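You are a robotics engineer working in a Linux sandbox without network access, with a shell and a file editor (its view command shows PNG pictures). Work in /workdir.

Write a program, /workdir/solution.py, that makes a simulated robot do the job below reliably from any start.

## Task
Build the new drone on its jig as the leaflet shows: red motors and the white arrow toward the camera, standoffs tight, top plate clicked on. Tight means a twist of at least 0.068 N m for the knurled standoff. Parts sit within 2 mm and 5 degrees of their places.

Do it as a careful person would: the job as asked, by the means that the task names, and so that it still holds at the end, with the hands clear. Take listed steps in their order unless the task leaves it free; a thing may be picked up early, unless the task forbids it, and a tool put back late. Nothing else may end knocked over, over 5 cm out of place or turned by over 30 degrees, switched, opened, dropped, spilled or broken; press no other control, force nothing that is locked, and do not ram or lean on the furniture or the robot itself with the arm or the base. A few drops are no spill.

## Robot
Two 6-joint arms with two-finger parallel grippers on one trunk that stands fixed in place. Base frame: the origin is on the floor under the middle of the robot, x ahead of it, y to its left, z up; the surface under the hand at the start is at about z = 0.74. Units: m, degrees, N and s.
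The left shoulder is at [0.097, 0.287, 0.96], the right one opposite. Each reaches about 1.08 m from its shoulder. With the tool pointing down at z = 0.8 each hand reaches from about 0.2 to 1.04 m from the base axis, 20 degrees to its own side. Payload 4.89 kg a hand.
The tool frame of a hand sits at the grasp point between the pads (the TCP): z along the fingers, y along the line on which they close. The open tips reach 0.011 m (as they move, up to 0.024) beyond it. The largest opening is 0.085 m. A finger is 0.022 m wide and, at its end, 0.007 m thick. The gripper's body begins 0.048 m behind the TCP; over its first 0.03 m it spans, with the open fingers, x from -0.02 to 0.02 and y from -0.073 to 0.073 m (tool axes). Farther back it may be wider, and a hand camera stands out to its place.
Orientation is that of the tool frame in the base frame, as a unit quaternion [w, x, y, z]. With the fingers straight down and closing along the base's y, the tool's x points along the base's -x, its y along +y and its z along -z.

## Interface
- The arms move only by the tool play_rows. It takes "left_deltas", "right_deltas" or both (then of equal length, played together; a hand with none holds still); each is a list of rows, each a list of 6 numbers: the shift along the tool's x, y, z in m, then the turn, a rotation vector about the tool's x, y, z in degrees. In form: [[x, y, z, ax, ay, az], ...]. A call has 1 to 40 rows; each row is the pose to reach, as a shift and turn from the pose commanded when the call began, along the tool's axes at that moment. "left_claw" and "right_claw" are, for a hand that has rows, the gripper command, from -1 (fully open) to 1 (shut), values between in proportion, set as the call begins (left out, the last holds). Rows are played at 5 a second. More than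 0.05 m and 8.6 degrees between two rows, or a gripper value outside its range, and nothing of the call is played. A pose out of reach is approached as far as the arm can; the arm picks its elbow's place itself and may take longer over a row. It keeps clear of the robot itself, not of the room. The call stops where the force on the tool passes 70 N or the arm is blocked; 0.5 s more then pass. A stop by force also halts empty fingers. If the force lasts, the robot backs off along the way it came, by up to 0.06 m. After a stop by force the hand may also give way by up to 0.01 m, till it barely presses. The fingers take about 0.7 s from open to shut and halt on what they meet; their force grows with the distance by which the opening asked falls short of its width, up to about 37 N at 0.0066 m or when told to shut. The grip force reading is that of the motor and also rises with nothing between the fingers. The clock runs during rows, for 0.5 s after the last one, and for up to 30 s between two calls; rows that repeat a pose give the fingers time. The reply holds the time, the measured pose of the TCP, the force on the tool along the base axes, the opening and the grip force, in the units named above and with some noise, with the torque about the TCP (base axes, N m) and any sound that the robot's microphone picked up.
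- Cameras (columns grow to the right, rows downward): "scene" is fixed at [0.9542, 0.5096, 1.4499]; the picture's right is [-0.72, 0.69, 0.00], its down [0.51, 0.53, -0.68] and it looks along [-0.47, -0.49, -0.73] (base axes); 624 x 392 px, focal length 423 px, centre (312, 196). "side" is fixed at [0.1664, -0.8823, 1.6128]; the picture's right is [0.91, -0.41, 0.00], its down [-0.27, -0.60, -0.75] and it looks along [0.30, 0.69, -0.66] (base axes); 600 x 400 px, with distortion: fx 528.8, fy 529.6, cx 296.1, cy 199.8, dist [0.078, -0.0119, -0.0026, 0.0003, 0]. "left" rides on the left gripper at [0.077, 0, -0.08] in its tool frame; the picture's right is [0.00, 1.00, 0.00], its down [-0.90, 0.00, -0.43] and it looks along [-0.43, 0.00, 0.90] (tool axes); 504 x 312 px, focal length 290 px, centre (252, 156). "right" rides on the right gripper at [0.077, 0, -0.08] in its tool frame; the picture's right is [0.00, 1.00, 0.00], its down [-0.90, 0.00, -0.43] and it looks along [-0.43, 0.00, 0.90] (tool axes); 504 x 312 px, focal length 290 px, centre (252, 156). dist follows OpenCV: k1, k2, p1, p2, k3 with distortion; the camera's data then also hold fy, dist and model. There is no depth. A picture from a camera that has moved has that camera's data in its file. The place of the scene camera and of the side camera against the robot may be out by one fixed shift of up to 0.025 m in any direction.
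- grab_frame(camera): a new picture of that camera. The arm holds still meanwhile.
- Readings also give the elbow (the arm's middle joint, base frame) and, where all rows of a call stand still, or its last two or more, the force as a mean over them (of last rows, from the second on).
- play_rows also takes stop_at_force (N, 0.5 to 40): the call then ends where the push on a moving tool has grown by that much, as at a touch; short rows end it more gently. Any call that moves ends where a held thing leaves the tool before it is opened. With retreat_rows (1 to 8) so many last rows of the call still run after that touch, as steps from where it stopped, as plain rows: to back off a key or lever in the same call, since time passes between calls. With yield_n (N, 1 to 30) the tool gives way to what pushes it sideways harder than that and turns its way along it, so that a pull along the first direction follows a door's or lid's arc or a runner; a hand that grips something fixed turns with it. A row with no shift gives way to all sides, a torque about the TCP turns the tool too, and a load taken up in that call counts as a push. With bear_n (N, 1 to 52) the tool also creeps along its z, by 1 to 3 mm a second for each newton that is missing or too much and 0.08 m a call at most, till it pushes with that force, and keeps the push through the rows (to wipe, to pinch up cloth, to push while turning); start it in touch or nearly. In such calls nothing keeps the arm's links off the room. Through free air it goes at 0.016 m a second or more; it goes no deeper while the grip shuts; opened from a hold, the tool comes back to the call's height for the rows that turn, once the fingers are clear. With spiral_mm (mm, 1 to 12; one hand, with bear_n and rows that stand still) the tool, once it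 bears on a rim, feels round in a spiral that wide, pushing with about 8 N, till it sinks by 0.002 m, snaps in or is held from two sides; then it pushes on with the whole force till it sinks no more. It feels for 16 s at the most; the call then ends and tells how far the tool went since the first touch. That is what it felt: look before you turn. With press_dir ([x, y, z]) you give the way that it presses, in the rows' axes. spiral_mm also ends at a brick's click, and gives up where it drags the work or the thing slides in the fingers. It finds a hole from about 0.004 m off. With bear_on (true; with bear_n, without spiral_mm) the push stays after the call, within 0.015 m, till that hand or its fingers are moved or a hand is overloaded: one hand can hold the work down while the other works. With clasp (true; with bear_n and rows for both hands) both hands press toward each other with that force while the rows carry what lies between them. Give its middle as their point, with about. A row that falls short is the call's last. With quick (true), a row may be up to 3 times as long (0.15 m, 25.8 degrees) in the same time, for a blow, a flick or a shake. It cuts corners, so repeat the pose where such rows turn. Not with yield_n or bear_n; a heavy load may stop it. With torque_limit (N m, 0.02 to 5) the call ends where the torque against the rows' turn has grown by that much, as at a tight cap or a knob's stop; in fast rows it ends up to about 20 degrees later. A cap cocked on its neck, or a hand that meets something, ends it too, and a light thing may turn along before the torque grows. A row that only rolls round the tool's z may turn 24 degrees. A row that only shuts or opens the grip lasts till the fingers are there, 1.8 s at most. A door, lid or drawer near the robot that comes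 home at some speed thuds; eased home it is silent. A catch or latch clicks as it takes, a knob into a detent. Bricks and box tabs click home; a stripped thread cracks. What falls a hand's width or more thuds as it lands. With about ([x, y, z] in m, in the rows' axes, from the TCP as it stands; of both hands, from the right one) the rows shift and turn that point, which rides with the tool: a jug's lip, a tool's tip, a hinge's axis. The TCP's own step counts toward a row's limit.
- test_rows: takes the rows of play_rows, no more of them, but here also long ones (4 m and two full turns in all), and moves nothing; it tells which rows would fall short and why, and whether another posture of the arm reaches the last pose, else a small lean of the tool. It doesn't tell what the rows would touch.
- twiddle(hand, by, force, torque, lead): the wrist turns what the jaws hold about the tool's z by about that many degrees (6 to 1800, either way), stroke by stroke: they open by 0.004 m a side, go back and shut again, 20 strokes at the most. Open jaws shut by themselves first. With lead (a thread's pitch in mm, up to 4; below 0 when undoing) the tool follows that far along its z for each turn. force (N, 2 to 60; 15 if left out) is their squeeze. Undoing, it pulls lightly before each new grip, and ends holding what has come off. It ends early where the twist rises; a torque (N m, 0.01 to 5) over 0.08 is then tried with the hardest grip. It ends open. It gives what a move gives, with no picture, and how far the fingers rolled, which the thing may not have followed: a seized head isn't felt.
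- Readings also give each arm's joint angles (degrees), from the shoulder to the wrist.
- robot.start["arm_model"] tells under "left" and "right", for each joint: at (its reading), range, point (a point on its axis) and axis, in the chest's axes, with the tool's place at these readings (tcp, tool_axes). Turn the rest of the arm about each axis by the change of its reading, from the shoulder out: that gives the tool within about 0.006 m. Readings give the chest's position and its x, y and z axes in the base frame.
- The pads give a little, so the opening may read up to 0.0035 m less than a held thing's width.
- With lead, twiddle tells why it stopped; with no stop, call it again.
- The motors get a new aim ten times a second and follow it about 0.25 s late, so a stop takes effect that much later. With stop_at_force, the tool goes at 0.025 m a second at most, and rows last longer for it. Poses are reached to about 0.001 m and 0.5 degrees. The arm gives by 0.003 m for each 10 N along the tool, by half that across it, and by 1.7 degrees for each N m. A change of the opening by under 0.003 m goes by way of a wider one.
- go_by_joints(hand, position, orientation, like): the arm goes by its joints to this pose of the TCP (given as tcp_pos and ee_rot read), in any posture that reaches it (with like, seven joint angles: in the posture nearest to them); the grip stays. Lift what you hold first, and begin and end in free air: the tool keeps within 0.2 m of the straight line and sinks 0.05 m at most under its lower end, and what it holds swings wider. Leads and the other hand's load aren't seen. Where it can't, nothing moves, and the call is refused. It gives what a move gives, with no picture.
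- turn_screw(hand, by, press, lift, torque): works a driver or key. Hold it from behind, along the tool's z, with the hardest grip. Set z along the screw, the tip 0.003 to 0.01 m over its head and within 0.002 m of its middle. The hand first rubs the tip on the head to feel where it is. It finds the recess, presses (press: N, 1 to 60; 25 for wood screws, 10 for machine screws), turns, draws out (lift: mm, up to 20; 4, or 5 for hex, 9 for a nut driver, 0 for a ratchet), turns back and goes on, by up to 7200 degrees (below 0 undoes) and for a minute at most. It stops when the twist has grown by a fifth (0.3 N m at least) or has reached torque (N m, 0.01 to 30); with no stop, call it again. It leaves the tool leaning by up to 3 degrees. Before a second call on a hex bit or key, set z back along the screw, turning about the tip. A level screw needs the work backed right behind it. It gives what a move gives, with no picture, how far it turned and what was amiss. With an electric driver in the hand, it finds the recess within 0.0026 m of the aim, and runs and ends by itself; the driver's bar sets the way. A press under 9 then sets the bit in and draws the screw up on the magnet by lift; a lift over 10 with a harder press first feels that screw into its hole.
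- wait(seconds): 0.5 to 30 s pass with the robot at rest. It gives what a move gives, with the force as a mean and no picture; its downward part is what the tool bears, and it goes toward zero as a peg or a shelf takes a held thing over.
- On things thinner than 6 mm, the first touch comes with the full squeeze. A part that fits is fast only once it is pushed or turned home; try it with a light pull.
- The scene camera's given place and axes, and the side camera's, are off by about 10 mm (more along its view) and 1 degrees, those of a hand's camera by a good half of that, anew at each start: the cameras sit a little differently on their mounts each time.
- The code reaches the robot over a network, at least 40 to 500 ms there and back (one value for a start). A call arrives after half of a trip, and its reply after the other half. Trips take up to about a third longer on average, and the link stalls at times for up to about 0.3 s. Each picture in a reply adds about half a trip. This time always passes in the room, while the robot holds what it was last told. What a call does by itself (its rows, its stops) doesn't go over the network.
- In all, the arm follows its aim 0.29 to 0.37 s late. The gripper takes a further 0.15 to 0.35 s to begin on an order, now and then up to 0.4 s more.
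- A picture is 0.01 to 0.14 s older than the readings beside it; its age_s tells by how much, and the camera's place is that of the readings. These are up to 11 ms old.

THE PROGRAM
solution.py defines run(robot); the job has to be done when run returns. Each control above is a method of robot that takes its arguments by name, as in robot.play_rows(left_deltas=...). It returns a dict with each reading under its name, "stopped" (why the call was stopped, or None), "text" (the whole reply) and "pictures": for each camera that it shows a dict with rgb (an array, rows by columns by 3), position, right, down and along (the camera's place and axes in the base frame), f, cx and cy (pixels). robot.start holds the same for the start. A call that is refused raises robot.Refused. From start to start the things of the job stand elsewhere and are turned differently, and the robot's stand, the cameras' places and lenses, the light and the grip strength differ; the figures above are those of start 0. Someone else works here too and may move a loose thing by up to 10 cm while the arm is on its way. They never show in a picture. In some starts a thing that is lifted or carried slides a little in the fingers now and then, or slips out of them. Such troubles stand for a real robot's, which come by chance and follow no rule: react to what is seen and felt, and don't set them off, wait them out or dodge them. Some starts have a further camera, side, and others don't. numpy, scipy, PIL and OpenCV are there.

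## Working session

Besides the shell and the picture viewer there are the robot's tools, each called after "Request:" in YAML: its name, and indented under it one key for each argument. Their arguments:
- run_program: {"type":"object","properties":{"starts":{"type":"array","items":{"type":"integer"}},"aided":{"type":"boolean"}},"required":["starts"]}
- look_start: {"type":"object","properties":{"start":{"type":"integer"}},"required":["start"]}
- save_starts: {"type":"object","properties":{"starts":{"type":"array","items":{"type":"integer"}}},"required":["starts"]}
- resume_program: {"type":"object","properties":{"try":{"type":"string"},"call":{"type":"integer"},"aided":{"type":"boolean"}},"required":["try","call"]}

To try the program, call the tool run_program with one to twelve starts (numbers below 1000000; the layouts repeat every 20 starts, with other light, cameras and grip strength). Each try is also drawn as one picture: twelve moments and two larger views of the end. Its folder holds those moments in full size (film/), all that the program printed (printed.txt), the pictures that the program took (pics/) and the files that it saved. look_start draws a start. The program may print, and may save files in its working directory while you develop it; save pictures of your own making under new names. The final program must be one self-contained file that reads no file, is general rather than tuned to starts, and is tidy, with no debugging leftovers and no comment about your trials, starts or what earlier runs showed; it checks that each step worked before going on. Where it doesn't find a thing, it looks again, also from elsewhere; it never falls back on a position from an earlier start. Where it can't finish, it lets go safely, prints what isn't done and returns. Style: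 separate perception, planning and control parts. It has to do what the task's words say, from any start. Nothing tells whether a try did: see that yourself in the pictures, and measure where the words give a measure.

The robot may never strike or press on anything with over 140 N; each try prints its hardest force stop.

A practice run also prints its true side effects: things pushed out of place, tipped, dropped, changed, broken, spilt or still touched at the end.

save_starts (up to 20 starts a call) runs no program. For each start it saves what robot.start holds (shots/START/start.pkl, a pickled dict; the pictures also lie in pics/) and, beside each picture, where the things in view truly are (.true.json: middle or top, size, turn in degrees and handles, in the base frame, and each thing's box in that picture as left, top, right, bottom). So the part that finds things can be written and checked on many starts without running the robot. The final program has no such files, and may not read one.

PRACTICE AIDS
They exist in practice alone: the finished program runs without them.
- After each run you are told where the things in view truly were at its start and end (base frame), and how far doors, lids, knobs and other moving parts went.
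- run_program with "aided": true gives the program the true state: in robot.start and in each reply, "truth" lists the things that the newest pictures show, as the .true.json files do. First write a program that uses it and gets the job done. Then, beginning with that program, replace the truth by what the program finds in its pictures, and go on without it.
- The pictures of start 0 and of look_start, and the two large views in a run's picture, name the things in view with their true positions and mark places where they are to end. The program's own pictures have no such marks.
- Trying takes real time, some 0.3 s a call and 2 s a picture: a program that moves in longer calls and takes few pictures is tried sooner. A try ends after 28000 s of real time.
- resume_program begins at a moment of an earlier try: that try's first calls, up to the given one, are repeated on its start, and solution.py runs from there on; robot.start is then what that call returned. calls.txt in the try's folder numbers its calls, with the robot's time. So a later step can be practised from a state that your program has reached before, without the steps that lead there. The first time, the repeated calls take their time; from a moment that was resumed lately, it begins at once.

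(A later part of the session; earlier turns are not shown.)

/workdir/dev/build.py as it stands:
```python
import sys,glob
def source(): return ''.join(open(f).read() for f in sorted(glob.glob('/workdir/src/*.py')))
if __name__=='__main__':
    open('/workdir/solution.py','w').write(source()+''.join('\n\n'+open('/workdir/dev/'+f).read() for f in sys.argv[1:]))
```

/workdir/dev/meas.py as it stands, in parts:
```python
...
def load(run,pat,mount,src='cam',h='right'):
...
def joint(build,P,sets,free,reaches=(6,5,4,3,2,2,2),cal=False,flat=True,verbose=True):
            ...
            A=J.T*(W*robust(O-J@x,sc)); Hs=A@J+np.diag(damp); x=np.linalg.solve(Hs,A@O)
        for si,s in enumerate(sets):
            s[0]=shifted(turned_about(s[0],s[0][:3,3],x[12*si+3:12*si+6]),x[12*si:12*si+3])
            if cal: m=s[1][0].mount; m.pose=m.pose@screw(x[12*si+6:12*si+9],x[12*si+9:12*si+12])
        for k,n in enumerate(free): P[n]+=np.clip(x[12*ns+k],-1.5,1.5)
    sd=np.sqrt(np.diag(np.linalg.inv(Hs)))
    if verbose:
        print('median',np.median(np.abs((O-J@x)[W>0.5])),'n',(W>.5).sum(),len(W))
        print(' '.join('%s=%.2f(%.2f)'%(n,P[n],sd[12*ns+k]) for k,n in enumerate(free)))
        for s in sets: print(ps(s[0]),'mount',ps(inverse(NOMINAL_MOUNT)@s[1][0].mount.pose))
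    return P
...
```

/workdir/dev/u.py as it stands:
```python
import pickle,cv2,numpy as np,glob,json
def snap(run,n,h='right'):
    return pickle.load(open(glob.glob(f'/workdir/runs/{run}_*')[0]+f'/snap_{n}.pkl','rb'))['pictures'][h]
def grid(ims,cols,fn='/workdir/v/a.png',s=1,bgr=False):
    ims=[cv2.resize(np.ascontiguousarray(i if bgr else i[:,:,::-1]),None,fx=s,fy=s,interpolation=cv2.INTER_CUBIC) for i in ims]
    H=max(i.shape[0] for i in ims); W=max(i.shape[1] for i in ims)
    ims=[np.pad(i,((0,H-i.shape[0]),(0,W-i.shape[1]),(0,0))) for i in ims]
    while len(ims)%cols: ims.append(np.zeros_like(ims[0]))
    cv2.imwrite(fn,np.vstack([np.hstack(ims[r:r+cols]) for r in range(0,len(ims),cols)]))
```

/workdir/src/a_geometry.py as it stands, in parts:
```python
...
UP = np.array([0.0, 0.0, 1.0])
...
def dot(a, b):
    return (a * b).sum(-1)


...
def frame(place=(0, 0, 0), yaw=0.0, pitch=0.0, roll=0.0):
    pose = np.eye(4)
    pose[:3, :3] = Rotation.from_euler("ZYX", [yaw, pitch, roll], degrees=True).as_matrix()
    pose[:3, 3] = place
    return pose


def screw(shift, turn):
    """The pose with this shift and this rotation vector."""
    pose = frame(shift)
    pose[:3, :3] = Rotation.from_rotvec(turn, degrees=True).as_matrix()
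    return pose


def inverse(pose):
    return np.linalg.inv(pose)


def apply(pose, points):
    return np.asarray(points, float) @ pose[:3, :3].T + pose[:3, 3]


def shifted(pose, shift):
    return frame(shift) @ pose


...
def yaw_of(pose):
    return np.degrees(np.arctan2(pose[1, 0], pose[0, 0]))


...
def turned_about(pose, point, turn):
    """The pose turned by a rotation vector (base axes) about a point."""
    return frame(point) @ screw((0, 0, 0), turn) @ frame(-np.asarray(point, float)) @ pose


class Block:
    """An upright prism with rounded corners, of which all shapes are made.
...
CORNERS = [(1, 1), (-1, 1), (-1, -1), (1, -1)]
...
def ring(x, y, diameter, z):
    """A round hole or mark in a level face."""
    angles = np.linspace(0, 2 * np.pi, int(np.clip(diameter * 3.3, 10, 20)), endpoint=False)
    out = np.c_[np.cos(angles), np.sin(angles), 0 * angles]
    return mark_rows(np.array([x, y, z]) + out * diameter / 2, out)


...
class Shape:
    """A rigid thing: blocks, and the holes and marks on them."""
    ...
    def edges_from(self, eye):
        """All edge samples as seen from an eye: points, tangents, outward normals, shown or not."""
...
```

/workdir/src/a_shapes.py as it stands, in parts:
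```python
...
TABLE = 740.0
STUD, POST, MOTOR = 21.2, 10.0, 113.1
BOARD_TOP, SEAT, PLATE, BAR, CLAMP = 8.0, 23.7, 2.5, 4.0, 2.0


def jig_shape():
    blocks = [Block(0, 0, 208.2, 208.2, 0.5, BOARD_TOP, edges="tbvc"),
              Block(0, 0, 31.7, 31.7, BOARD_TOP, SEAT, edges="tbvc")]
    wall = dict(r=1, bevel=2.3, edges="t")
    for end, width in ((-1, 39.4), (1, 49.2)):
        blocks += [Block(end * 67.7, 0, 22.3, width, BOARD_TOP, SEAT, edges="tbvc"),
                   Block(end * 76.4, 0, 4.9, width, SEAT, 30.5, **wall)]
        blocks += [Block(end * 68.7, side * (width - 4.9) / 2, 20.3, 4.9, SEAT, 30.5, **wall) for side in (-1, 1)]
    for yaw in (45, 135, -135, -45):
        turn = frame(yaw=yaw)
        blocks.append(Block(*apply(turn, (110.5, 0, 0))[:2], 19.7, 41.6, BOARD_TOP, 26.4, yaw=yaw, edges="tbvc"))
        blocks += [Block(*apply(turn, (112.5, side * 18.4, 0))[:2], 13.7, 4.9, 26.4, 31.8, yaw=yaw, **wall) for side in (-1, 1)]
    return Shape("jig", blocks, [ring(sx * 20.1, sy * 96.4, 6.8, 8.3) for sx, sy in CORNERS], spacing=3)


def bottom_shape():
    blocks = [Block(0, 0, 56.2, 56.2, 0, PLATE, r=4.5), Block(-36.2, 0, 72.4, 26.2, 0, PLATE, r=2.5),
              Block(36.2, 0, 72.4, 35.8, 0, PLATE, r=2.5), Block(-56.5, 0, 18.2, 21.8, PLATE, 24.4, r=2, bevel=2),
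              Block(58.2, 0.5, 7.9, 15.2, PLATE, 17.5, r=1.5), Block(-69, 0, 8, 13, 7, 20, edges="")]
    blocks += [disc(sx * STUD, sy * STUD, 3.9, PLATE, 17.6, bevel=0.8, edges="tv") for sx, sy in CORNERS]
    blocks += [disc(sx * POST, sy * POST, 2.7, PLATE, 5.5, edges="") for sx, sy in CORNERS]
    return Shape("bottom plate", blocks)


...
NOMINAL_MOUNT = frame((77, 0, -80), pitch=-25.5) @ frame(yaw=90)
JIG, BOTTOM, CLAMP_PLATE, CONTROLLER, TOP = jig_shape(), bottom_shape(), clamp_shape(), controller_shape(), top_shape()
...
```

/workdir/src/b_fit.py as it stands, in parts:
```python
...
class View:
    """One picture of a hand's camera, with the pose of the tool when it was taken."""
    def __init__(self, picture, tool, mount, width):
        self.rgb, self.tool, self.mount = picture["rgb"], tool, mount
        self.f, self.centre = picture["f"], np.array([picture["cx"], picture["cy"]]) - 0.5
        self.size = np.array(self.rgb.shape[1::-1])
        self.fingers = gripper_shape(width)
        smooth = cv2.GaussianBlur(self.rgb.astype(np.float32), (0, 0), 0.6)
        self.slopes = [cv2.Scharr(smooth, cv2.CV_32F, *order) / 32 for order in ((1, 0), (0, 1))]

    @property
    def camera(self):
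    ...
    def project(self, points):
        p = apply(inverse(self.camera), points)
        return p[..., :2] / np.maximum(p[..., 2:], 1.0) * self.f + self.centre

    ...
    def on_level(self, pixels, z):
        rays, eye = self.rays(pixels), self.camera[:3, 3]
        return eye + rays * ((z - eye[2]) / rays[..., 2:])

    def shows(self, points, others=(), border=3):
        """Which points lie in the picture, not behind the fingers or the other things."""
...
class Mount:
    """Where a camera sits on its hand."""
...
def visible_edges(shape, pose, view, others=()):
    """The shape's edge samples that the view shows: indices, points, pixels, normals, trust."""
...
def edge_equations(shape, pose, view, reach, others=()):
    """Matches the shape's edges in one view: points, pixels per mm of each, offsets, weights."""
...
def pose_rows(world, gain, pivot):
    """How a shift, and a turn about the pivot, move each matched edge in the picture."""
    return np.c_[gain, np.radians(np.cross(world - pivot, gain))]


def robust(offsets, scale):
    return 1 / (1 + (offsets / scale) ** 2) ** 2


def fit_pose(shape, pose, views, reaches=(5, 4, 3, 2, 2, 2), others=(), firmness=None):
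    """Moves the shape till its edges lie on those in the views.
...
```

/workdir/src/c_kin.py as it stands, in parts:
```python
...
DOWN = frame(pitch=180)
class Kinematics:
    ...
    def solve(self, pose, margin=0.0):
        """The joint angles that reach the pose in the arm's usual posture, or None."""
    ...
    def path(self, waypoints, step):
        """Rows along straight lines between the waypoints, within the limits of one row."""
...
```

```bash
cd /workdir
cat > src/b_jig.py <<'EOF'


def agreement(shape, pose, views, others=()):
    """The share of the shape's edges in sight that the pictures bear out, and how many are in sight."""
    found = [edge_equations(shape, pose, view, 2, others) for view in views]
    offsets, weights = (np.concatenate([f[k] for f in found]) for k in (3, 4))
    return float(np.mean(np.minimum(weights * 4, 1) * robust(offsets, 1.4))) if len(offsets) else 0.0, len(offsets)


# Ranges of hue (degrees), and the least saturation and brightness.
COLOURS = {"red": (335, 14, 0.45, 0.15), "blue": (205, 245, 0.4, 0.1), "lime": (66, 100, 0.5, 0.2),
           "brass": (36, 56, 0.62, 0.2), "board": (120, 165, 0.42, 0.08), "purple": (245, 300, 0.25, 0.12)}


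def has_colour(hsv, name):
    low, high, saturation, brightness = COLOURS[name]
    return ((hsv[..., 0] - low) % 360 < (high - low) % 360) & (hsv[..., 1] > saturation) & (hsv[..., 2] > brightness)


def spots(view, colour, z, least, most, join=3):
    """The middles of the patches of a colour, taken to lie at height z, with an area (mm2) in the given range."""
    mask = has_colour(view.hsv, colour).astype(np.uint8)
    mask = cv2.morphologyEx(mask, cv2.MORPH_CLOSE, np.ones((join, join), np.uint8))
    _, _, stats, middles = cv2.connectedComponentsWithStats(mask)
    points = view.on_level(middles[1:], z)
    depths = apply(inverse(view.camera), points)[:, 2]
    areas = stats[1:, cv2.CC_STAT_AREA] * (depths / view.f) ** 2
    return points[(depths > 0) & (areas > least) & (areas < most)]


def find_jig(view):
    """The jig's pose from its green cradle and its two red ones, or None."""
    best, best_score = None, 0.4
    reds, greens = spots(view, "red", TABLE + 27, 250, 2000), spots(view, "lime", TABLE + 27, 250, 2000)
    for (left, right), green in itertools.product(itertools.permutations(reds, 2), greens):
        across = left - right
        pose = frame((left + right) / 2 * (1, 1, 0) + UP * TABLE, np.degrees(np.arctan2(-across[0], across[1])))
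        pose = pose @ frame((79, 0, 0))
        if abs(np.linalg.norm(across) - 158) < 15 and np.linalg.norm(apply(pose, (-69, 0, 27)) - green) < 12:
            pose = fit_pose(JIG, pose, [view], (7, 5, 3, 2), firmness=(30, 30, 30, 1, 1, 10))
            score, _ = agreement(JIG, pose, [view])
            if score > best_score:
                best, best_score = frame(pose[:3, 3], yaw_of(pose)), score
    return best


def calibrate(jig, views):
    """Fits the jig's pose and the cameras' mounts together. Returns the jig's pose."""
    mounts = list({id(view.mount): view.mount for view in views}.values())
    for view in views:
        view.jig_hint = fit_pose(JIG, jig, [view], (14, 10, 7, 5, 3), firmness=(20, 20, 20, 1, 1, 2))
    slack = np.r_[100, 100, 100, 0.02, 0.02, 100, np.tile([10, 10, 10, 1, 1, 1], len(mounts))]
    for reach in (0, 3, 2, 2, 2):
        rows, offsets, weights = [], [], []
        for view in views:
            seen = jig if reach else view.jig_hint
            _, world, gain, offset, weight = edge_equations(JIG, seen, view, reach or 2)
            offset = offset + dot(gain, world - apply(jig @ inverse(seen), world))
            row, camera = np.zeros((len(world), len(slack))), view.camera
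            own, first = -pose_rows(world, gain, camera[:3, 3]), 6 + 6 * mounts.index(view.mount)
            row[:, :6] = pose_rows(world, gain, jig[:3, 3])
            row[:, first:first + 6] = np.c_[own[:, :3] @ camera[:3, :3], own[:, 3:] @ camera[:3, :3]]
            rows, offsets, weights = rows + [row], offsets + [offset], weights + [weight]
        rows, offsets, weights = (np.concatenate(part) for part in (rows, offsets, weights))
        step = np.zeros(len(slack))
        for scale in (2, 1, 0.7) if reach else (30, 8, 4, 2, 1):
            weighted = rows.T * (weights * robust(offsets - rows @ step, scale))
            step = np.linalg.solve(weighted @ rows + np.diag(slack ** -2), weighted @ offsets)
        jig = frame(jig[:3, 3] + step[:3], yaw_of(jig) + step[5])
        for mount, change in zip(mounts, step[6:].reshape(-1, 6)):
            mount.pose = mount.pose @ screw(change[:3], change[3:])
    return jig
EOF
python3 - <<'EOF'
s=open('/workdir/src/b_fit.py').read()
s=s.replace("""for order in ((1, 0), (0, 1))]
""","""for order in ((1, 0), (0, 1))]
        self.hsv = cv2.cvtColor(smooth / 255, cv2.COLOR_RGB2HSV)
""",1)
open('/workdir/src/b_fit.py','w').write(s)
EOF
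cat > dev/off.py <<'EOF'
import sys,glob,pickle,json,time
sys.path.insert(0,'/workdir/dev')
import build
exec(build.source())
from u import grid
np.set_printoptions(suppress=True,linewidth=200)
def ps(T): return str(np.round(T[:3,3],2))+str(np.round(Rotation.from_matrix(T[:3,:3]).as_euler('ZYX',degrees=True),2))
def truth(i): return json.load(open(f'/workdir/shots/{i%20}/pics/000_scene.true.json'))['things']
def survey(i):
    f=sorted(glob.glob(f'/workdir/runs/*_start{i}/survey.pkl'))
    if not f: return None
    _,J,out=pickle.load(open(f[-1],'rb')); m={'left':Mount(),'right':Mount()}; V=[]
    for side,tag,rgb,tool,T,w in out:
        v=View(dict(rgb=rgb,f=289.5,cx=252.,cy=156.),tool,m[side],w); v.tag,v.side=tag,side; V.append(v)
    return frame(J),m,V
def overlay(items,v,s=3,pad=12,crop=True):
    im=cv2.resize((255*(v.rgb/255.)**0.8).astype('uint8'),None,fx=s,fy=s,interpolation=cv2.INTER_CUBIC); P=[]
    for shape,pose in items:
        i,w,px,n,t=visible_edges(shape,pose,v); P.append(px)
        for q in px: cv2.circle(im,tuple(np.round(((q+.5)*s-.5)*16).astype(int)),12,(255,0,255),-1,cv2.LINE_AA,4)
    if not crop: return im
    px=np.vstack(P)
    if not len(px): return im[:10,:10]
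    a=(np.maximum(px.min(0)-pad,0)*s).astype(int); b=((px.max(0)+pad)*s).astype(int)
    return im[a[1]:b[1],a[0]:b[0]]
EOF
cat > dev/t2.py <<'EOF'
from off import *
cal={}
for i in range(20):
    S=survey(i)
    if S is None: continue
    J,m,V=S; t0=time.time()
    first=[v for v in V if v.tag=='first'] or [V[5]]
    j=find_jig(first[0]); t1=time.time()
    if j is None: print(i,'no jig'); j=J
    C=[v for v in V if v.tag=='cal']
    k=calibrate(j,C)
    print(i,'first',ps(inverse(J)@j),'cal',ps(inverse(J)@k),[ps(inverse(NOMINAL_MOUNT)@x.pose) for x in m.values()],np.round([agreement(JIG,k,[v])[0] for v in C],2).min(),'%.1f %.1f'%(t1-t0,time.time()-t1))
    cal[i]=(k,{s:x.pose for s,x in m.items()})
pickle.dump(cal,open('cal.pkl','wb'))
EOF
cd dev; python3 t2.py | tr -s ' '
```

```text
0 first [ 4.11 -4.54 7.03][-0.43 0. 0. ] cal [-0.04 -0.05 -0.41][0.15 0. 0. ] ['[-4.47 3.2 -7.86][-0.05 -0.13 -0.32]', '[ 2.48 -1.7 5.49][-0.51 0.3 0.71]'] 0.74 0.2 3.1
1 first [ 3.04 1.95 -7.06][0.23 0. 0. ] cal [ 0. -0.07 -0.39][0.19 0. 0. ] ['[-7.47 -1.29 -6.97][-0.04 0.17 -0.04]', '[-3.21 -0.96 -6.51][ 0.21 0.31 -0.01]'] 0.76 0.2 3.2
2 first [ 7.2 7.33 -5.92][-0.4 0. 0. ] cal [ 0.02 -0.05 -0.6 ][-0.39 0. 0. ] ['[2.8 1.09 4.54][ 0.34 -0.22 0.41]', '[-4.06 -4.68 -6.08][-0.11 -0.74 0.17]'] 0.74 0.1 2.7
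3 first [ 4.76 0.56 -9.63][0.01 0. 0. ] cal [-0.08 -0.02 -0.18][-0.36 0. 0. ] ['[-1.99 -1.1 3.99][ 0.56 -0.49 0.07]', '[ 0.03 -0.59 -10.01][ 0.37 -0.15 0.23]'] 0.79 0.1 3.1
4 no jig
4 first [0. 0. 0.][0. 0. 0.] cal [-0.1 -0.03 0.18][0.1 0. 0. ] ['[-4.33 -1.77 -2.48][-0.4 0.08 -0.3 ]', '[-0.6 6.62 7.6 ][-0.42 0.08 0.35]'] 0.75 0.0 3.5
5 first [-1.34 -2.82 -1.58][-0.34 0. 0. ] cal [ 0.01 0.26 -0.06][-0.04 0. 0. ] ['[ 5.87 3.22 -3.53][ 0.37 0.01 -0.46]', '[-0.57 1.55 0.14][-0.17 0.31 -0.01]'] 0.79 0.2 2.9
6 first [-0.21 -3.88 -7.53][0.21 0. 0. ] cal [-0.08 -0.07 -0.56][0.02 0. 0. ] ['[ 4.32 -2.12 8.21][0.2 0.6 0.15]', '[ 1.36 -0.27 -4.88][ 0.32 0.4 -0.22]'] 0.74 0.2 3.3
7 first [-9.74 -2.27 -1.37][0.5 0. 0. ] cal [-0.04 -0.05 -0.42][-0.1 0. 0. ] ['[-1.97 2.12 -2.07][ 0.36 -0.19 0.05]', '[1.45 3.51 3.98][ 0.63 0.1 -0.71]'] 0.71 0.2 3.4
8 no jig
8 first [0. 0. 0.][0. 0. 0.] cal [-0.02 0.07 -0.59][0.06 0. 0. ] ['[-8.72 1.47 -1.84][-0.19 -0.05 0.05]', '[ 0.03 -0.48 -5.67][ 0.54 -0.02 0.02]'] 0.77 0.0 3.0
9 first [-1.04 -2.93 8.2 ][0.26 0. 0. ] cal [-0.02 -0.14 -0.23][-0.09 0. 0. ] ['[4.07 0.99 2.68][-0.23 -0.04 -0.16]', '[ 1.87 -4.13 10.07][ 0.45 0.13 -0.43]'] 0.76 0.2 3.1
11 first [ 6.18 -6.88 5.22][-0.23 0. 0. ] cal [-0.05 -0.07 -0.15][-0.13 0. 0. ] ['[ 4.95 -3.11 13.7 ][-0.18 -0.12 0.26]', '[ 8.65 -4.83 4.06][-0.23 -0.33 0.25]'] 0.72 0.2 3.2
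12 first [-0.81 -5.53 -1.76][0.12 0. 0. ] cal [-0.05 -0.01 0.01][0.06 0. 0. ] ['[ 7.37 -4.97 6.67][ 0.24 -0.08 0.18]', '[ 2.81 3.05 -0.44][0.1 0.36 0.2 ]'] 0.77 0.2 3.0
13 first [8.57 1.99 6.78][0.34 0. 0. ] cal [-0.06 0.25 -0.38][0.17 0. 0. ] ['[-2.55 6.08 -0.76][0.02 0.7 0.49]', '[-3.46 -2.31 4.25][0.23 0.37 1. ]'] 0.73 0.1 2.7
15 first [-7.89 2.79 -4.09][-0.56 0. 0. ] cal [ 0.02 0.16 -0.46][-0.18 0. 0. ] ['[-0.18 5.41 -7.66][-0.23 -0.15 -0.01]', '[-4.05 5.91 0.07][-0.37 0.12 -0.37]'] 0.76 0.2 3.3
```

```bash
cd /workdir/dev; cat > t3.py <<'EOF'
from off import *
cal=pickle.load(open('cal.pkl','rb'))
for i in (2,3):
    J,m,V=survey(i); k,mp=cal[i]
    for s in m: m[s].pose=mp[s]
    for v in V:
        a,n=agreement(JIG,k,[v])
        if n<150: continue
        p=fit_pose(JIG,k,[v],(3,2,2),firmness=(9,9,0.01,0.01,0.01,5))
        print(i,v.side,v.tag,n,round(a,2),ps(inverse(k)@p))
EOF
python3 t3.py | tr -s ' '
```

```text
2 right survey 243 0.35 [ 1.92 -1.02 -0. ][ 0.01 -0. -0. ]
2 right survey 635 0.6 [ 1.56 -0.23 -0. ][-0.01 0. 0. ]
2 right survey 635 0.53 [ 1.23 0.9 -0. ][-0.07 0. -0. ]
2 right survey 336 0.54 [ 0.43 1.34 -0. ][0.07 0. 0. ]
2 right survey 453 0.52 [-1.16 0.55 -0. ][-0. 0. 0.]
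2 right survey 915 0.66 [-0.41 -1.01 -0. ][-0.08 0. -0. ]
2 right survey 469 0.56 [ 0.27 -1.96 -0. ][ 0.07 -0. -0. ]
2 right cal 947 0.82 [ 0.18 0.13 -0. ][0.02 0. 0. ]
2 right cal 705 0.89 [-0.03 0.13 -0. ][ 0. 0. -0.]
2 right cal 927 0.84 [ 0.05 -0.16 0. ][-0.03 -0. 0. ]
2 right cal 981 0.83 [ 0.08 -0.06 0. ][0.02 0. 0. ]
2 right cal 925 0.85 [ 0.01 0.07 -0. ][ 0. -0. -0.]
2 left survey 370 0.43 [-1.12 -1.23 0. ][ 0.04 -0. -0. ]
2 left survey 422 0.46 [-1.8 -0.37 0. ][ 0.14 0. -0. ]
2 left survey 225 0.35 [-2.46 -0.12 -0. ][ 0.03 0. -0. ]
2 left cal 924 0.74 [-0.15 -0.19 0. ][-0.01 -0. -0. ]
2 left cal 933 0.76 [0.11 0.05 0. ][-0.03 -0. 0. ]
2 left cal 942 0.75 [-0.17 0.04 0. ][ 0.01 -0. -0. ]
2 left cal 877 0.76 [-0.09 -0.02 -0. ][ 0.03 -0. 0. ]
3 right survey 224 0.64 [ 0.63 -0.82 -0. ][ 0.09 0. -0. ]
3 right survey 633 0.67 [ 1.06 0.16 -0. ][0.05 0. 0. ]
3 right survey 665 0.64 [ 0.73 0.67 -0. ][ 0.03 0. -0. ]
3 right survey 362 0.54 [0.3 1.63 0. ][0.13 0. 0. ]
3 right survey 452 0.66 [-0.69 0.59 -0. ][0.06 0. 0. ]
3 right survey 973 0.72 [-0.05 -0.72 -0. ][ 0.05 0. -0. ]
3 right survey 502 0.58 [ 0.35 -1.4 -0. ][ 0.18 -0. -0. ]
3 right cal 953 0.83 [-0.03 -0.26 0. ][0.08 0. 0. ]
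3 right cal 693 0.85 [ 0.22 0.05 -0. ][ 0.05 0. -0. ]
3 right cal 930 0.82 [-0.13 0.09 0. ][-0.01 0. 0. ]
3 right cal 962 0.83 [-0.1 0.05 -0. ][-0.05 0. 0. ]
3 right cal 914 0.79 [ 0.24 0.03 -0. ][ 0.03 -0. -0. ]
3 left survey 430 0.34 [-1.31 -2.23 0. ][-0.12 -0. -0. ]
3 left survey 461 0.36 [-1.67 -1.04 0. ][ 0.11 -0. -0. ]
3 left survey 239 0.38 [-2.58 -0.18 -0. ][-0.08 0. -0. ]
3 left cal 932 0.81 [-0.02 -0.03 -0. ][-0.02 0. -0. ]
3 left cal 714 0.86 [-0.08 0.21 0. ][ 0.03 0. -0. ]
3 left cal 929 0.8 [ 0.12 -0.13 0. ][ 0. -0. 0.]
3 left cal 943 0.82 [-0.08 -0.04 0. ][-0.02 0. -0. ]
3 left cal 882 0.83 [ 0.01 -0.03 -0. ][-0. 0. 0.]
```

```bash
cd /workdir/dev; cat > t3.py <<'EOF'
from off import *
cal=pickle.load(open('cal.pkl','rb'))
for i in (2,3):
    J,m,V=survey(i); k,mp=cal[i]
    V=[v for v in V if agreement(JIG,k,[v])[1]>200]
    k=calibrate(k,V); print(ps(k),[ps(inverse(NOMINAL_MOUNT)@x.pose) for x in m.values()])
    for v in V:
        a,n=agreement(JIG,k,[v])
        p=fit_pose(JIG,k,[v],(3,2,2),firmness=(9,9,0.01,0.01,0.01,5))
        if i==2: print(i,v.side,v.tag,n,round(a,2),ps(inverse(k)@p), np.round(Rotation.from_matrix((v.tool@DOWN)[:3,:3]).as_euler('ZYX',degrees=True),2))
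EOF
python3 t3.py | tr -s ' '
```

```text
[695.99 -50.06 739.42][0.02 0. 0. ] ['[1.35 0.76 4.61][0.03 0.13 0.33]', '[-4.36 -4.9 -5.95][-0.5 -0.67 0.11]']
2 right survey 245 0.78 [ 0.57 0.5 -0. ][ 0.03 -0. -0. ] [ 0. 10.44 0. ]
2 right survey 634 0.81 [ 0.2 0.32 -0. ][ 0.01 0. -0. ] [ 0. 10.44 0. ]
2 right survey 637 0.77 [-0.11 0.5 -0. ][-0.05 0. -0. ] [ 0. 10.44 0. ]
2 right survey 335 0.63 [-0.86 0.17 -0. ][0.08 0. 0. ] [-0. 0.46 -0.11]
2 right survey 453 0.62 [-0.9 -0.33 -0. ][-0.01 0. 0. ] [-0. 0.46 -0.11]
2 right survey 936 0.78 [-0.17 -0.41 -0. ][-0.08 0. -0. ] [-0.13 10.44 -0.13]
2 right survey 474 0.75 [ 0.52 -0.41 -0. ][ 0.09 -0. -0. ] [-0.13 10.44 -0.13]
2 right cal 947 0.82 [ 0.2 0.11 -0. ][-0.02 0. -0. ] [-70. -14.3 0.2]
2 right cal 705 0.88 [ 0.02 0.21 -0. ][-0.01 0. -0. ] [ 0.12 25.54 0.03]
2 right cal 927 0.81 [ 0.08 -0.22 0. ][-0.01 -0. -0. ] [ 0.15 -24.37 -0.15]
2 right cal 982 0.83 [ 0.16 -0.02 0. ][ 0.01 -0. 0. ] [ 79.8 -14.54 -0.17]
2 right cal 928 0.84 [-0. 0.08 -0. ][-0. -0. -0.] [159.93 5.71 0.04]
2 left survey 356 0.71 [ 0.29 0.01 -0. ][-0.05 0. -0. ] [ 0.22 10.67 -0.09]
2 left survey 414 0.78 [-0.18 0.01 -0. ][ 0.13 0. -0. ] [ 0.22 10.67 -0.09]
2 left survey 214 0.63 [-0.62 -0.44 -0. ][-0. 0. -0.] [ 0.23 0.34 -0.11]
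2 left cal 925 0.75 [-0.12 -0.13 -0. ][0.03 0. 0. ] [ 69.71 -14.6 0.05]
2 left cal 933 0.75 [0.15 0.03 0. ][ 0.03 -0. 0. ] [ -0.18 -24.37 0.27]
2 left cal 941 0.74 [-0.12 0.02 0. ][ 0.06 -0. -0. ] [-80.05 -14.37 0.22]
2 left cal 877 0.75 [-0.08 -0.13 -0. ][ 0. -0. 0.] [-159.95 5.39 -0.21]
[645.9 -0.03 739.84][0. 0. 0.] ['[-4.11 -1.73 4.25][ 0.27 0. -0.06]', '[-0.4 -0.89 -9.87][ 0.1 -0.05 0.16]']
```

```bash
cd /workdir/dev; python3 - <<'EOF'
import pickle,numpy as np
for i in range(20):
    s=pickle.load(open(f'/workdir/shots/{i}/start.pkl','rb'))
    print(i,[(k,p['rgb'].shape[:2],p['f'],p['cx'],p['cy'],'dist' in p) for k,p in s['pictures'].items() if k in('left','right')], list(s['pictures']))
EOF
```

```text
0 [('right', (312, 504), 289.5, 252.0, 156.0, False), ('left', (312, 504), 289.5, 252.0, 156.0, False)] ['scene', 'right', 'left', 'side']
1 [('right', (312, 504), 289.5, 252.0, 156.0, False), ('left', (312, 504), 289.5, 252.0, 156.0, False)] ['scene', 'right', 'left', 'side']
2 [('right', (312, 504), 289.5, 252.0, 156.0, False), ('left', (312, 504), 289.5, 252.0, 156.0, False)] ['scene', 'right', 'left', 'side']
3 [('right', (312, 504), 289.5, 252.0, 156.0, False), ('left', (312, 504), 289.5, 252.0, 156.0, False)] ['scene', 'right', 'left', 'side']
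4 [('right', (312, 504), 289.5, 252.0, 156.0, False), ('left', (312, 504), 289.5, 252.0, 156.0, False)] ['scene', 'right', 'left', 'side']
5 [('right', (312, 504), 289.5, 252.0, 156.0, False), ('left', (312, 504), 289.5, 252.0, 156.0, False)] ['scene', 'right', 'left', 'side']
6 [('right', (312, 504), 289.5, 252.0, 156.0, False), ('left', (312, 504), 289.5, 252.0, 156.0, False)] ['scene', 'right', 'left', 'side']
7 [('right', (312, 504), 289.5, 252.0, 156.0, False), ('left', (312, 504), 289.5, 252.0, 156.0, False)] ['scene', 'right', 'left', 'side']
8 [('right', (312, 504), 289.5, 252.0, 156.0, False), ('left', (312, 504), 289.5, 252.0, 156.0, False)] ['scene', 'right', 'left', 'side']
9 [('right', (312, 504), 289.5, 252.0, 156.0, False), ('left', (312, 504), 289.5, 252.0, 156.0, False)] ['scene', 'right', 'left', 'side']
10 [('right', (312, 504), 289.5, 252.0, 156.0, False), ('left', (312, 504), 289.5, 252.0, 156.0, False)] ['scene', 'right', 'left', 'side']
11 [('right', (312, 504), 289.5, 252.0, 156.0, False), ('left', (312, 504), 289.5, 252.0, 156.0, False)] ['scene', 'right', 'left', 'side']
12 [('right', (312, 504), 289.5, 252.0, 156.0, False), ('left', (312, 504), 289.5, 252.0, 156.0, False)] ['scene', 'right', 'left', 'side']
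13 [('right', (312, 504), 289.5, 252.0, 156.0, False), ('left', (312, 504), 289.5, 252.0, 156.0, False)] ['scene', 'right', 'left', 'side']
14 [('right', (312, 504), 289.5, 252.0, 156.0, False), ('left', (312, 504), 289.5, 252.0, 156.0, False)] ['scene', 'right', 'left', 'side']
15 [('right', (312, 504), 289.5, 252.0, 156.0, False), ('left', (312, 504), 289.5, 252.0, 156.0, False)] ['scene', 'right', 'left', 'side']
16 [('right', (312, 504), 289.5, 252.0, 156.0, False), ('left', (312, 504), 289.5, 252.0, 156.0, False)] ['scene', 'right', 'left', 'side']
17 [('right', (312, 504), 289.5, 252.0, 156.0, False), ('left', (312, 504), 289.5, 252.0, 156.0, False)] ['scene', 'right', 'left', 'side']
18 [('right', (312, 504), 289.5, 252.0, 156.0, False), ('left', (312, 504), 289.5, 252.0, 156.0, False)] ['scene', 'right', 'left', 'side']
19 [('right', (312, 504), 289.5, 252.0, 156.0, False), ('left', (312, 504), 289.5, 252.0, 156.0, False)] ['scene', 'right', 'left', 'side']
```

```bash
cd /workdir/dev; cat > t3.py <<'EOF'
from off import *
cal=pickle.load(open('cal.pkl','rb'))
for i in (0,1,2,3,5,6,7,8):
    J,m,V=survey(i); k,mp=cal[i]
    V=[v for v in V if agreement(JIG,k,[v])[1]>200]
    k=calibrate(k,V); mounts=list(m.values())
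    R,O,W=[],[],[]
    for view in V:
        idx,world,gain,off,w=edge_equations(JIG,k,view,2)
        row=np.zeros((len(world),22)); c=view.camera; own=-pose_rows(world,gain,c[:3,3]); mi=mounts.index(view.mount); f=6+6*mi
        row[:,:6]=pose_rows(world,gain,k[:3,3]); row[:,f:f+6]=np.c_[own[:,:3]@c[:3,:3],own[:,3:]@c[:3,:3]]
        row[:,18]=dot(gain,(world-k[:3,3]))/100
        p=apply(inverse(c),world); p[:,2]=0; row[:,19+mi]=dot(gain,p@c[:3,:3].T)/100
        row[:,21]=1
        R.append(row);O.append(off);W.append(w)
    R,O,W=map(np.concatenate,(R,O,W))
    for name,free in (('s',[18]),('f',[19,20]),('all',[18,19,20,21])):
        sl=np.r_[100,100,100,.02,.02,100,np.tile([10,10,10,1,1,1],2),[1e-5]*4]; sl[free]=10; x=np.zeros(22)
        for sc in (1,.7,.7,.7):
            A=R.T*(W*robust(O-R@x,sc)); x=np.linalg.solve(A@R+np.diag(sl**-2),A@O)
        print(i,name,'z %.2f'%(k[2,3]+x[2]),np.round(x[18:],2),'cost %.4f -> %.4f'%(np.average(robust(O,.7),weights=W),np.average(robust(O-R@x,.7),weights=W)),end=' | ')
    print()
EOF
python3 t3.py | tr -s ' '
```

```text
0 s z 739.68 [-0.4 -0. -0. -0. ] cost 0.6208 -> 0.6748 | 0 f z 739.38 [-0. 0.71 0.62 -0. ] cost 0.6208 -> 0.6301 | 0 all z 739.72 [-0.38 -0.1 -0.07 -0.05] cost 0.6208 -> 0.6772 | 
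1 s z 739.66 [-0.3 0. -0. -0. ] cost 0.6483 -> 0.6839 | 1 f z 739.47 [-0. 0.62 0.22 -0. ] cost 0.6483 -> 0.6536 | 1 all z 739.76 [-0.32 -0.07 -0.4 -0.03] cost 0.6483 -> 0.6858 | 
2 s z 739.41 [-0.39 -0. -0. -0. ] cost 0.6241 -> 0.6684 | 2 f z 739.31 [-0. 0.13 0.34 -0. ] cost 0.6241 -> 0.6267 | 2 all z 739.60 [-0.42 -0.74 -0.38 -0.05] cost 0.6241 -> 0.6763 | 
3 s z 739.88 [-0.41 0. -0. -0. ] cost 0.6337 -> 0.6913 | 3 f z 739.58 [-0. 1.04 0.39 -0. ] cost 0.6337 -> 0.6449 | 3 all z 739.94 [-0.4 0.14 -0.37 -0.06] cost 0.6337 -> 0.6973 | 
5 s z 740.06 [-0.47 -0. -0. -0. ] cost 0.6277 -> 0.6916 | 5 f z 739.89 [-0. 0.65 0.13 -0. ] cost 0.6277 -> 0.6324 | 5 all z 740.16 [-0.46 -0.24 -0.2 -0.06] cost 0.6277 -> 0.6973 | 
6 s z 739.43 [-0.41 -0. -0. -0. ] cost 0.6003 -> 0.6508 | 6 f z 739.25 [-0. 0.54 0.42 -0. ] cost 0.6003 -> 0.6065 | 6 all z 739.54 [-0.4 -0.33 -0.17 -0.07] cost 0.6003 -> 0.6560 | 
7 s z 739.61 [-0.28 -0. -0. -0. ] cost 0.6400 -> 0.6679 | 7 f z 739.54 [-0. 0.21 -0.2 -0. ] cost 0.6400 -> 0.6416 | 7 all z 739.76 [-0.3 -0.44 -0.45 -0.04] cost 0.6400 -> 0.6724 | 
8 s z 739.49 [-0.41 0. -0. -0. ] cost 0.6431 -> 0.6989 | 8 f z 739.29 [-0. 0.86 -0.09 -0. ] cost 0.6431 -> 0.6517 | 8 all z 739.57 [-0.39 0.01 -0.29 -0.05] cost 0.6431 -> 0.7038 | 
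```

```bash
cd /workdir/dev; cat geo.py | head -40; cat m2.py
```

```text
# parametric models for measuring
def jig(p):
    B=[Block(0,0,p['b'],p['b'],0,p['bh'],edges='tbvc'),Block(0,0,p['c'],p['c'],p['bh'],p['ch'],edges='tbvc')]
    for x0,x1,w,s in ((p['n0'],p['n1'],p['nw'],-1),(p['t0'],p['t1'],p['tw'],1)):
        B.append(Block(s*(x0+x1)/2,0,x1-x0,w,p['bh'],p['ch'],edges='tbvc'))
        B.append(Block(s*(x1-p['ww']/2),0,p['ww'],w,p['ch'],p['wh'],r=0.5,bevel=p['bv'],edges='t'))
        for t in (-1,1): B.append(Block(s*(x0+p['wi']+x1)/2,t*(w-p['ww'])/2,x1-x0-p['wi'],p['ww'],p['ch'],p['wh'],r=0.5,bevel=p['bv'],edges='t'))
    for a in (45,135,-135,-45):
        F=frame(yaw=a)
        B.append(Block(*apply(F,(p['ar'],0,0))[:2],p['al'],p['aw'],p['bh'],p['ah'],yaw=a,edges='tbvc'))
        for t in (-1,1): B.append(Block(*apply(F,(p['awr'],t*(p['aw']-p['ww'])/2,0))[:2],p['awl'],p['ww'],p['ah'],p['awh'],yaw=a,r=.5,bevel=p['bv'],edges='t'))
    return Shape('jig',B,[ring(sx*p['sx'],sy*p['sy'],p['sd'],p['sz']) for sx,sy in CORNERS],spacing=2.5)
JIGP=dict(b=206,bh=8,c=32,ch=20,n0=54,n1=78.5,nw=41,t0=55,t1=80,tw=51,ww=6,wh=26,bv=1.5,wi=4,ar=107.5,al=21,aw=41,ah=22,awr=111,awl=13,awh=27,sx=20,sy=95.5,sd=6,sz=8.3)
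def bottom(p):
    B=[Block(0,0,p['l'],p['w'],0,p['t'],r=p['r']),Block(-p['n']/2,0,p['n'],p['nw'],0,p['t'],r=p['r2']),Block(p['e']/2,0,p['e'],p['ew'],0,p['t'],r=p['r2']),
       Block(p['cx'],0,p['cl'],p['cw'],p['t'],p['ch'],r=p['cr'],bevel=p['cr']),Block(p['xx'],p['xy'],p['xl'],p['xw'],p['t'],p['xh'],r=1.5)]
    B+=[disc(sx*p['s'],sy*p['s'],p['sd'],p['t'],p['sh'],bevel=0.8,edges='tv') for sx,sy in CORNERS]
    B+=[disc(sx*p['p'],sy*p['p'],p['pd'],p['t'],p['ph'],bevel=0.5,edges='tv') for sx,sy in CORNERS]
    return Shape('bottom',B)
BOTP=dict(l=56,w=56,t=2,r=5,n=70,nw=26,r2=3,e=72,ew=36,cx=-57,cl=20,cw=20,ch=24,cr=1.5,xx=58,xy=0,xl=8,xw=16,xh=18,s=21,sd=3.5,sh=19,p=9.7,pd=2.4,ph=5)
def arm(p):
    B=[Block((p['e']+112)/2,0,112-p['e'],p['w'],0,p['t'],r=p['r']),disc(112,0,p['pd'],0,p['t']),disc(112,0,p['md'],p['t'],p['mh'],bevel=p['bv'],edges='tv'),disc(112,0,p['sd'],p['mh'],p['sh'],bevel=0.5,edges='tv'),
       Block(p['bx'],0,p['bl'],p['bw'],0,p['bh'],edges='t')]
    return Shape('arm',B,[ring(p['h1'],0,p['d1'],p['t']),ring(p['h2'],0,p['d2'],p['t'])])
ARMP=dict(e=8.2,w=13,t=4,r=2,pd=29,md=27.5,mh=25,bv=1,sd=5,sh=40,bx=73,bl=11,bw=13.4,bh=6,h1=13.7,d1=3.2,h2=29.7,d2=4.4)
def clamp(p):
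    B=[Block(0,0,p['l'],p['l'],0,p['t'],r=p['r'],edges='tbc')]
    B+=[disc(sx*p['p'],sy*p['p'],p['sd'],p['t'],p['sh']) for sx,sy in CORNERS]
    B+=[disc(sx*p['p'],sy*p['p'],p['pd'],p['sh'],p['ph'],bevel=0.6,edges='tv') for sx,sy in CORNERS]
    return Shape('clamp',B,[ring(sx*p['s'],sy*p['s'],p['d'],p['t']) for sx,sy in CORNERS])
CLAP=dict(l=56,t=2,r=4,p=10,sd=5,sh=4.5,pd=2.6,ph=15,s=21,d=4.8)
def fc(p):
    B=[Block(0,0,p['l'],p['l'],p['z'],p['h'],r=p['r'],edges='tc'),Block(0,0,p['l'],p['l'],0,p['t'],r=p['r'],edges='b'),Block(0,0,24,24,p['t'],p['z'],edges='')]
    A=[(-p['a0'],0),(-p['a1'],-p['aw']),(-p['a1'],-p['as']),(p['a2'],-p['as']),(p['a2'],p['as']),(-p['a1'],p['as']),(-p['a1'],p['aw'])]
    return Shape('fc',B,[ring(sx*p['s'],sy*p['s'],p['d'],p['h']) for sx,sy in CORNERS]+[painted(A,p['h'])])
FCP={'l':28,'z':9.4,'h':11,'r':2,'t':1.6,'a0':11.6,'a1':2,'aw':7,'as':2.5,'a2':10,'s':10,'d':3.8}
def top(p):
    B=[Block(0,0,p['l'],p['w'],p['z0'],p['z1'],r=p['r']),Block(0,0,p['tl'],p['tw'],p['z0'],p['z1'],r=p['r2']),Block(0,0,p['gl'],p['gw'],p['z1'],p['gh'],r=p['gr'],bevel=p['gr'])]
    B+=[disc(sx*p['s'],sy*p['s'],p['sd'],0,p['z0'],edges='bv') for sx,sy in CORNERS]
    return Shape('top',B,[ring(sx*p['s'],sy*p['s'],p['d'],p['z1']) for sx,sy in CORNERS])
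from meas import *
P,m3.pose,m4.pose,T3,T4=pickle.load(open('jig.pkl','rb'))
P['wh']=28
S=[[T3,load('003','jig*',m3)],[T4,load('004','jig*',m4)]]
P=joint(jig,P,S,[k for k in P ],(4,3,3,3,2,2,2,2),cal=True)
pickle.dump((P,m3.pose,m4.pose,S[0][0],S[1][0]),open('jig2.pkl','wb'))
sh=jig(P)
for src in ('cam','tcp'):
    m=Mount(); m.pose=m4.pose.copy()
    s=[S[1][0],load('004','jig*',m,src)]
    joint(jig,P,[s],[],(4,3,2,2,2),cal=True)
    print(src,ps(s[0]))
    for v in s[1]:
        T=fit_pose(sh,s[0],[v],(2,2,2))
        print(ps(inverse(s[0])@T))
```

```bash
cd /workdir/dev; cat > gf.py <<'EOF'
from off import *
exec(open('geo.py').read())
def geofit(build,P,sets,free,reaches=(3,2,2,2),cal=False,flat=True,fixz=False):
    """sets: [pose, views]. Schur complement over the sets."""
    P=dict(P); nf=len(free)
    for reach in reaches:
        sh=build(P); dsh=[build({**P,k:P[k]+1e-4}) for k in free]; blocks=[]
        for pose,views in sets:
            mounts=list({id(v.mount):v.mount for v in views}.values()) if cal else []
            R,O,W=[],[],[]; n=6+6*len(mounts)
            for v in views:
                idx,world,gain,off,w=edge_equations(sh,pose,v,reach)
                if not len(idx): continue
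                r=np.zeros((len(idx),n+nf)); r[:,:6]=pose_rows(world,gain,pose[:3,3])
                if cal:
                    c=v.camera; q=-pose_rows(world,gain,c[:3,3]); f=6+6*mounts.index(v.mount); r[:,f:f+6]=np.c_[q[:,:3]@c[:3,:3],q[:,3:]@c[:3,:3]]
                eye=apply(inverse(pose),v.camera[:3,3])
                for k,d in enumerate(dsh):
                    if len(d.rows)==len(sh.rows): r[:,n+k]=dot(apply(pose,d.edges_from(eye)[0][idx])-world,gain)/1e-4
                R.append(r);O.append(off);W.append(w)
            R,O,W=map(np.concatenate,(R,O,W))
            d=np.r_[.01,.01,1e6 if fixz else .01,[1e6 if flat else .01]*2,.01,[.01]*(n-6)]
            blocks.append([R,O,W,n,d,np.zeros(n+nf),mounts])
        for sc in (reach/2,reach/3,reach/3):
            S=np.eye(nf)*1.0; g=np.zeros(nf); keep=[]
            for R,O,W,n,d,x,_ in blocks:
                A=R.T*(W*robust(O-R@x,sc)); H=A@R; b=A@O; Hi=np.linalg.inv(H[:n,:n]+np.diag(d))
                S+=H[n:,n:]-H[n:,:n]@Hi@H[:n,n:]; g+=b[n:]-H[n:,:n]@Hi@b[:n]; keep.append((H,b,Hi))
            y=np.linalg.solve(S,g)
            for B,(H,b,Hi) in zip(blocks,keep): n=B[3]; B[5]=np.r_[Hi@(b[:n]-H[:n,n:]@y),y]
        for s,B in zip(sets,blocks):
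            x=B[5]; s[0]=shifted(turned_about(s[0],s[0][:3,3],x[3:6]),x[:3])
            for j,m in enumerate(B[6]): m.pose=m.pose@screw(x[6+6*j:9+6*j],x[9+6*j:12+6*j])
        for k,nm in enumerate(free): P[nm]+=np.clip(y[k],-1,1)
    sd=np.sqrt(np.diag(np.linalg.inv(S)))
    print(' '.join('%s=%.2f(%.2f)'%(n,P[n],sd[k]) for k,n in enumerate(free)))
    return P
EOF
cat > t4.py <<'EOF'
from gf import *
cal=pickle.load(open('cal.pkl','rb')); P=pickle.load(open('jig2.pkl','rb'))[0]; print({k:round(v,2) for k,v in P.items()})
sets=[];ms=[]
for i in (0,1,3,5,7,9,12):
    J,m,V=survey(i); k,mp=cal[i]
    V=[v for v in V if agreement(JIG,k,[v])[1]>200]
    k=calibrate(k,V); sets.append([k,V])
P=geofit(jig,P,sets,[k for k in P],cal=True)
for s in sets: print(ps(s[0]))
pickle.dump(P,open('jig3.pkl','wb'))
EOF
time python3 t4.py | tr -s ' '
```

```text
{'b': np.float64(208.58), 'bh': np.float64(7.44), 'c': np.float64(31.73), 'ch': np.float64(23.09), 'n0': np.float64(56.54), 'n1': np.float64(79.06), 'nw': np.float64(39.53), 't0': np.float64(56.69), 't1': np.float64(78.94), 'tw': np.float64(49.29), 'ww': np.float64(4.85), 'wh': np.float64(30.31), 'bv': np.float64(3.02), 'wi': np.float64(2.1), 'ar': np.float64(110.72), 'al': np.float64(19.69), 'aw': np.float64(41.64), 'ah': np.float64(25.9), 'awr': np.float64(112.72), 'awl': np.float64(13.74), 'awh': np.float64(31.53), 'sx': np.float64(20.13), 'sy': np.float64(96.61), 'sd': np.float64(6.83), 'sz': np.float64(7.72)}
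b=207.30(0.02) bh=7.63(0.04) c=31.36(0.02) ch=23.13(0.04) n0=56.23(0.02) n1=78.47(0.03) nw=39.74(0.05) t0=56.32(0.02) t1=78.54(0.03) tw=48.80(0.05) ww=4.64(0.03) wh=30.09(0.13) bv=2.70(0.21) wi=2.48(0.14) ar=110.09(0.01) al=19.58(0.01) aw=41.29(0.02) ah=25.80(0.04) awr=111.84(0.04) awl=13.81(0.09) awh=31.43(0.14) sx=20.01(0.02) sy=96.02(0.02) sd=6.77(0.02) sz=7.83(0.05)
[645.94 -0.04 740.13][-0.04 0. -0. ]
[545.98 -50.04 740.14][ 0.04 -0. 0. ]
[645.91 -0.02 740.31][ 0.01 0. -0. ]
[ 695.96 -149.75 740.5 ][ 0. -0. 0.]
[645.98 -0.04 740.12][ 0.04 -0. -0. ]
[ 645.97 -100.12 740.24][ 0.02 -0. -0. ]
[645.95 -49.97 740.48][ 0.01 0. -0. ]
real	1m28.142s
user	1m30.768s
sys	0m1.856s
```

```bash
cd /workdir; python3 - <<'EOF'
s=open('/workdir/src/a_shapes.py').read()
a=s.index('def jig_shape'); b=s.index('def bottom_shape')
s=s[:a]+'''def jig_shape():
    blocks = [Block(0, 0, 207.3, 207.3, 0.2, BOARD_TOP, edges="tbvc"),
              Block(0, 0, 31.4, 31.4, BOARD_TOP, SEAT, edges="tbvc")]
    wall = dict(r=0.5, bevel=2.7, edges="t")
    for end, width in ((-1, 39.7), (1, 48.8)):
        blocks += [Block(end * 67.4, 0, 22.2, width, BOARD_TOP, SEAT, edges="tbvc"),
                   Block(end * 76.2, 0, 4.6, width, SEAT, 30.3, **wall)]
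        blocks += [Block(end * 68.6, side * (width - 4.6) / 2, 19.8, 4.6, SEAT, 30.3, **wall) for side in (-1, 1)]
    for yaw in (45, 135, -135, -45):
        turn = frame(yaw=yaw)
        blocks.append(Block(*apply(turn, (110.1, 0, 0))[:2], 19.6, 41.3, BOARD_TOP, SEAT + PLATE, yaw=yaw, edges="tbvc"))
        blocks += [Block(*apply(turn, (111.8, side * 18.3, 0))[:2], 13.8, 4.6, SEAT + PLATE, 31.7, yaw=yaw, **wall) for side in (-1, 1)]
    return Shape("jig", blocks, [ring(sx * 20, sy * 96, 6.8, 8.1) for sx, sy in CORNERS], spacing=3)


'''+s[b:]
s=s.replace("BOARD_TOP, SEAT, PLATE, BAR, CLAMP = 8.0, 23.7, 2.5, 4.0, 2.0","BOARD_TOP, SEAT, PLATE, BAR, CLAMP = 7.9, 23.4, 2.6, 4.0, 2.0")
open('/workdir/src/a_shapes.py','w').write(s)
EOF
cd dev; cat > t2.py <<'EOF'
from off import *
cal={}
for i in range(20):
    S=survey(i)
    if S is None: continue
    J,m,V=S
    k=calibrate(J,[v for v in V if agreement(JIG,J,[v])[1]>200])
    print(i,ps(inverse(J)@k),end='; ')
    cal[i]=(k,{s:x.pose for s,x in m.items()})
pickle.dump(cal,open('cal.pkl','wb'))
EOF
python3 t2.py | tr -s ' '
cat >> off.py <<'EOF'
def calibrated(i):
    J,m,V=survey(i); k,mp=pickle.load(open('/workdir/dev/cal.pkl','rb'))[i]
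    for s in m: m[s].pose=mp[s]
    return k,V
HAVE=[i for i in range(20) if glob.glob(f'/workdir/runs/*_start{i}/survey.pkl')]
def crop(v,p,r=45,s=2):
    c=v.project(np.array(p,float)); return cv2.resize(cv2.getRectSubPix(np.ascontiguousarray(v.rgb),(2*r,2*r),tuple(map(float,c))),None,fx=s,fy=s,interpolation=cv2.INTER_CUBIC)
EOF
cat > t5.py <<'EOF'
from off import *
ims=[]
for i in HAVE:
    J,V=calibrated(i); p=np.array([t for t in truth(i) if t['name']=='clamp plate'][0]['centre'])*1000
    W=[v for v in V if v.tag=='survey' and v.shows(p[None],border=20)[0]]
    W=(W*2)[:2]
    for v in W:
        c=crop(v,p,42,2).astype(float); ims.append(c.astype('uint8'))
        g=np.clip((np.minimum(c[...,0]+12,c[...,2])-c[...,1])*8,0,255); ims.append(np.dstack([g]*3).astype('uint8'))
grid(ims,8)
EOF
python3 t5.py
```

```text
0 [-0.04 -0.05 -0.14][-0.04 0. 0. ]; 1 [-0. -0.05 -0.12][0.04 0. 0. ]; 2 [ 0. -0.04 -0.43][0.02 0. 0. ]; 3 [-0.08 -0.02 0.06][0.01 0. 0. ]; 4 [-0.1 -0.03 0.38][0. 0. 0.]; 5 [-0.03 0.25 0.24][0.01 0. 0. ]; 6 [-0.07 -0.03 -0.37][-0. 0. 0.]; 7 [-0.02 -0.05 -0.17][0.04 0. 0. ]; 8 [-0.03 0.07 -0.32][0. 0. 0.]; 9 [-0.02 -0.11 -0.02][0.02 0. 0. ]; 11 [-0.05 -0.06 0.13][0. 0. 0.]; 12 [-0.04 0.02 0.22][0. 0. 0.]; 13 [-0.05 0.3 -0.1 ][0.03 0. 0. ]; 15 [ 0.01 0.18 -0.14][0. 0. 0.]; 
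```

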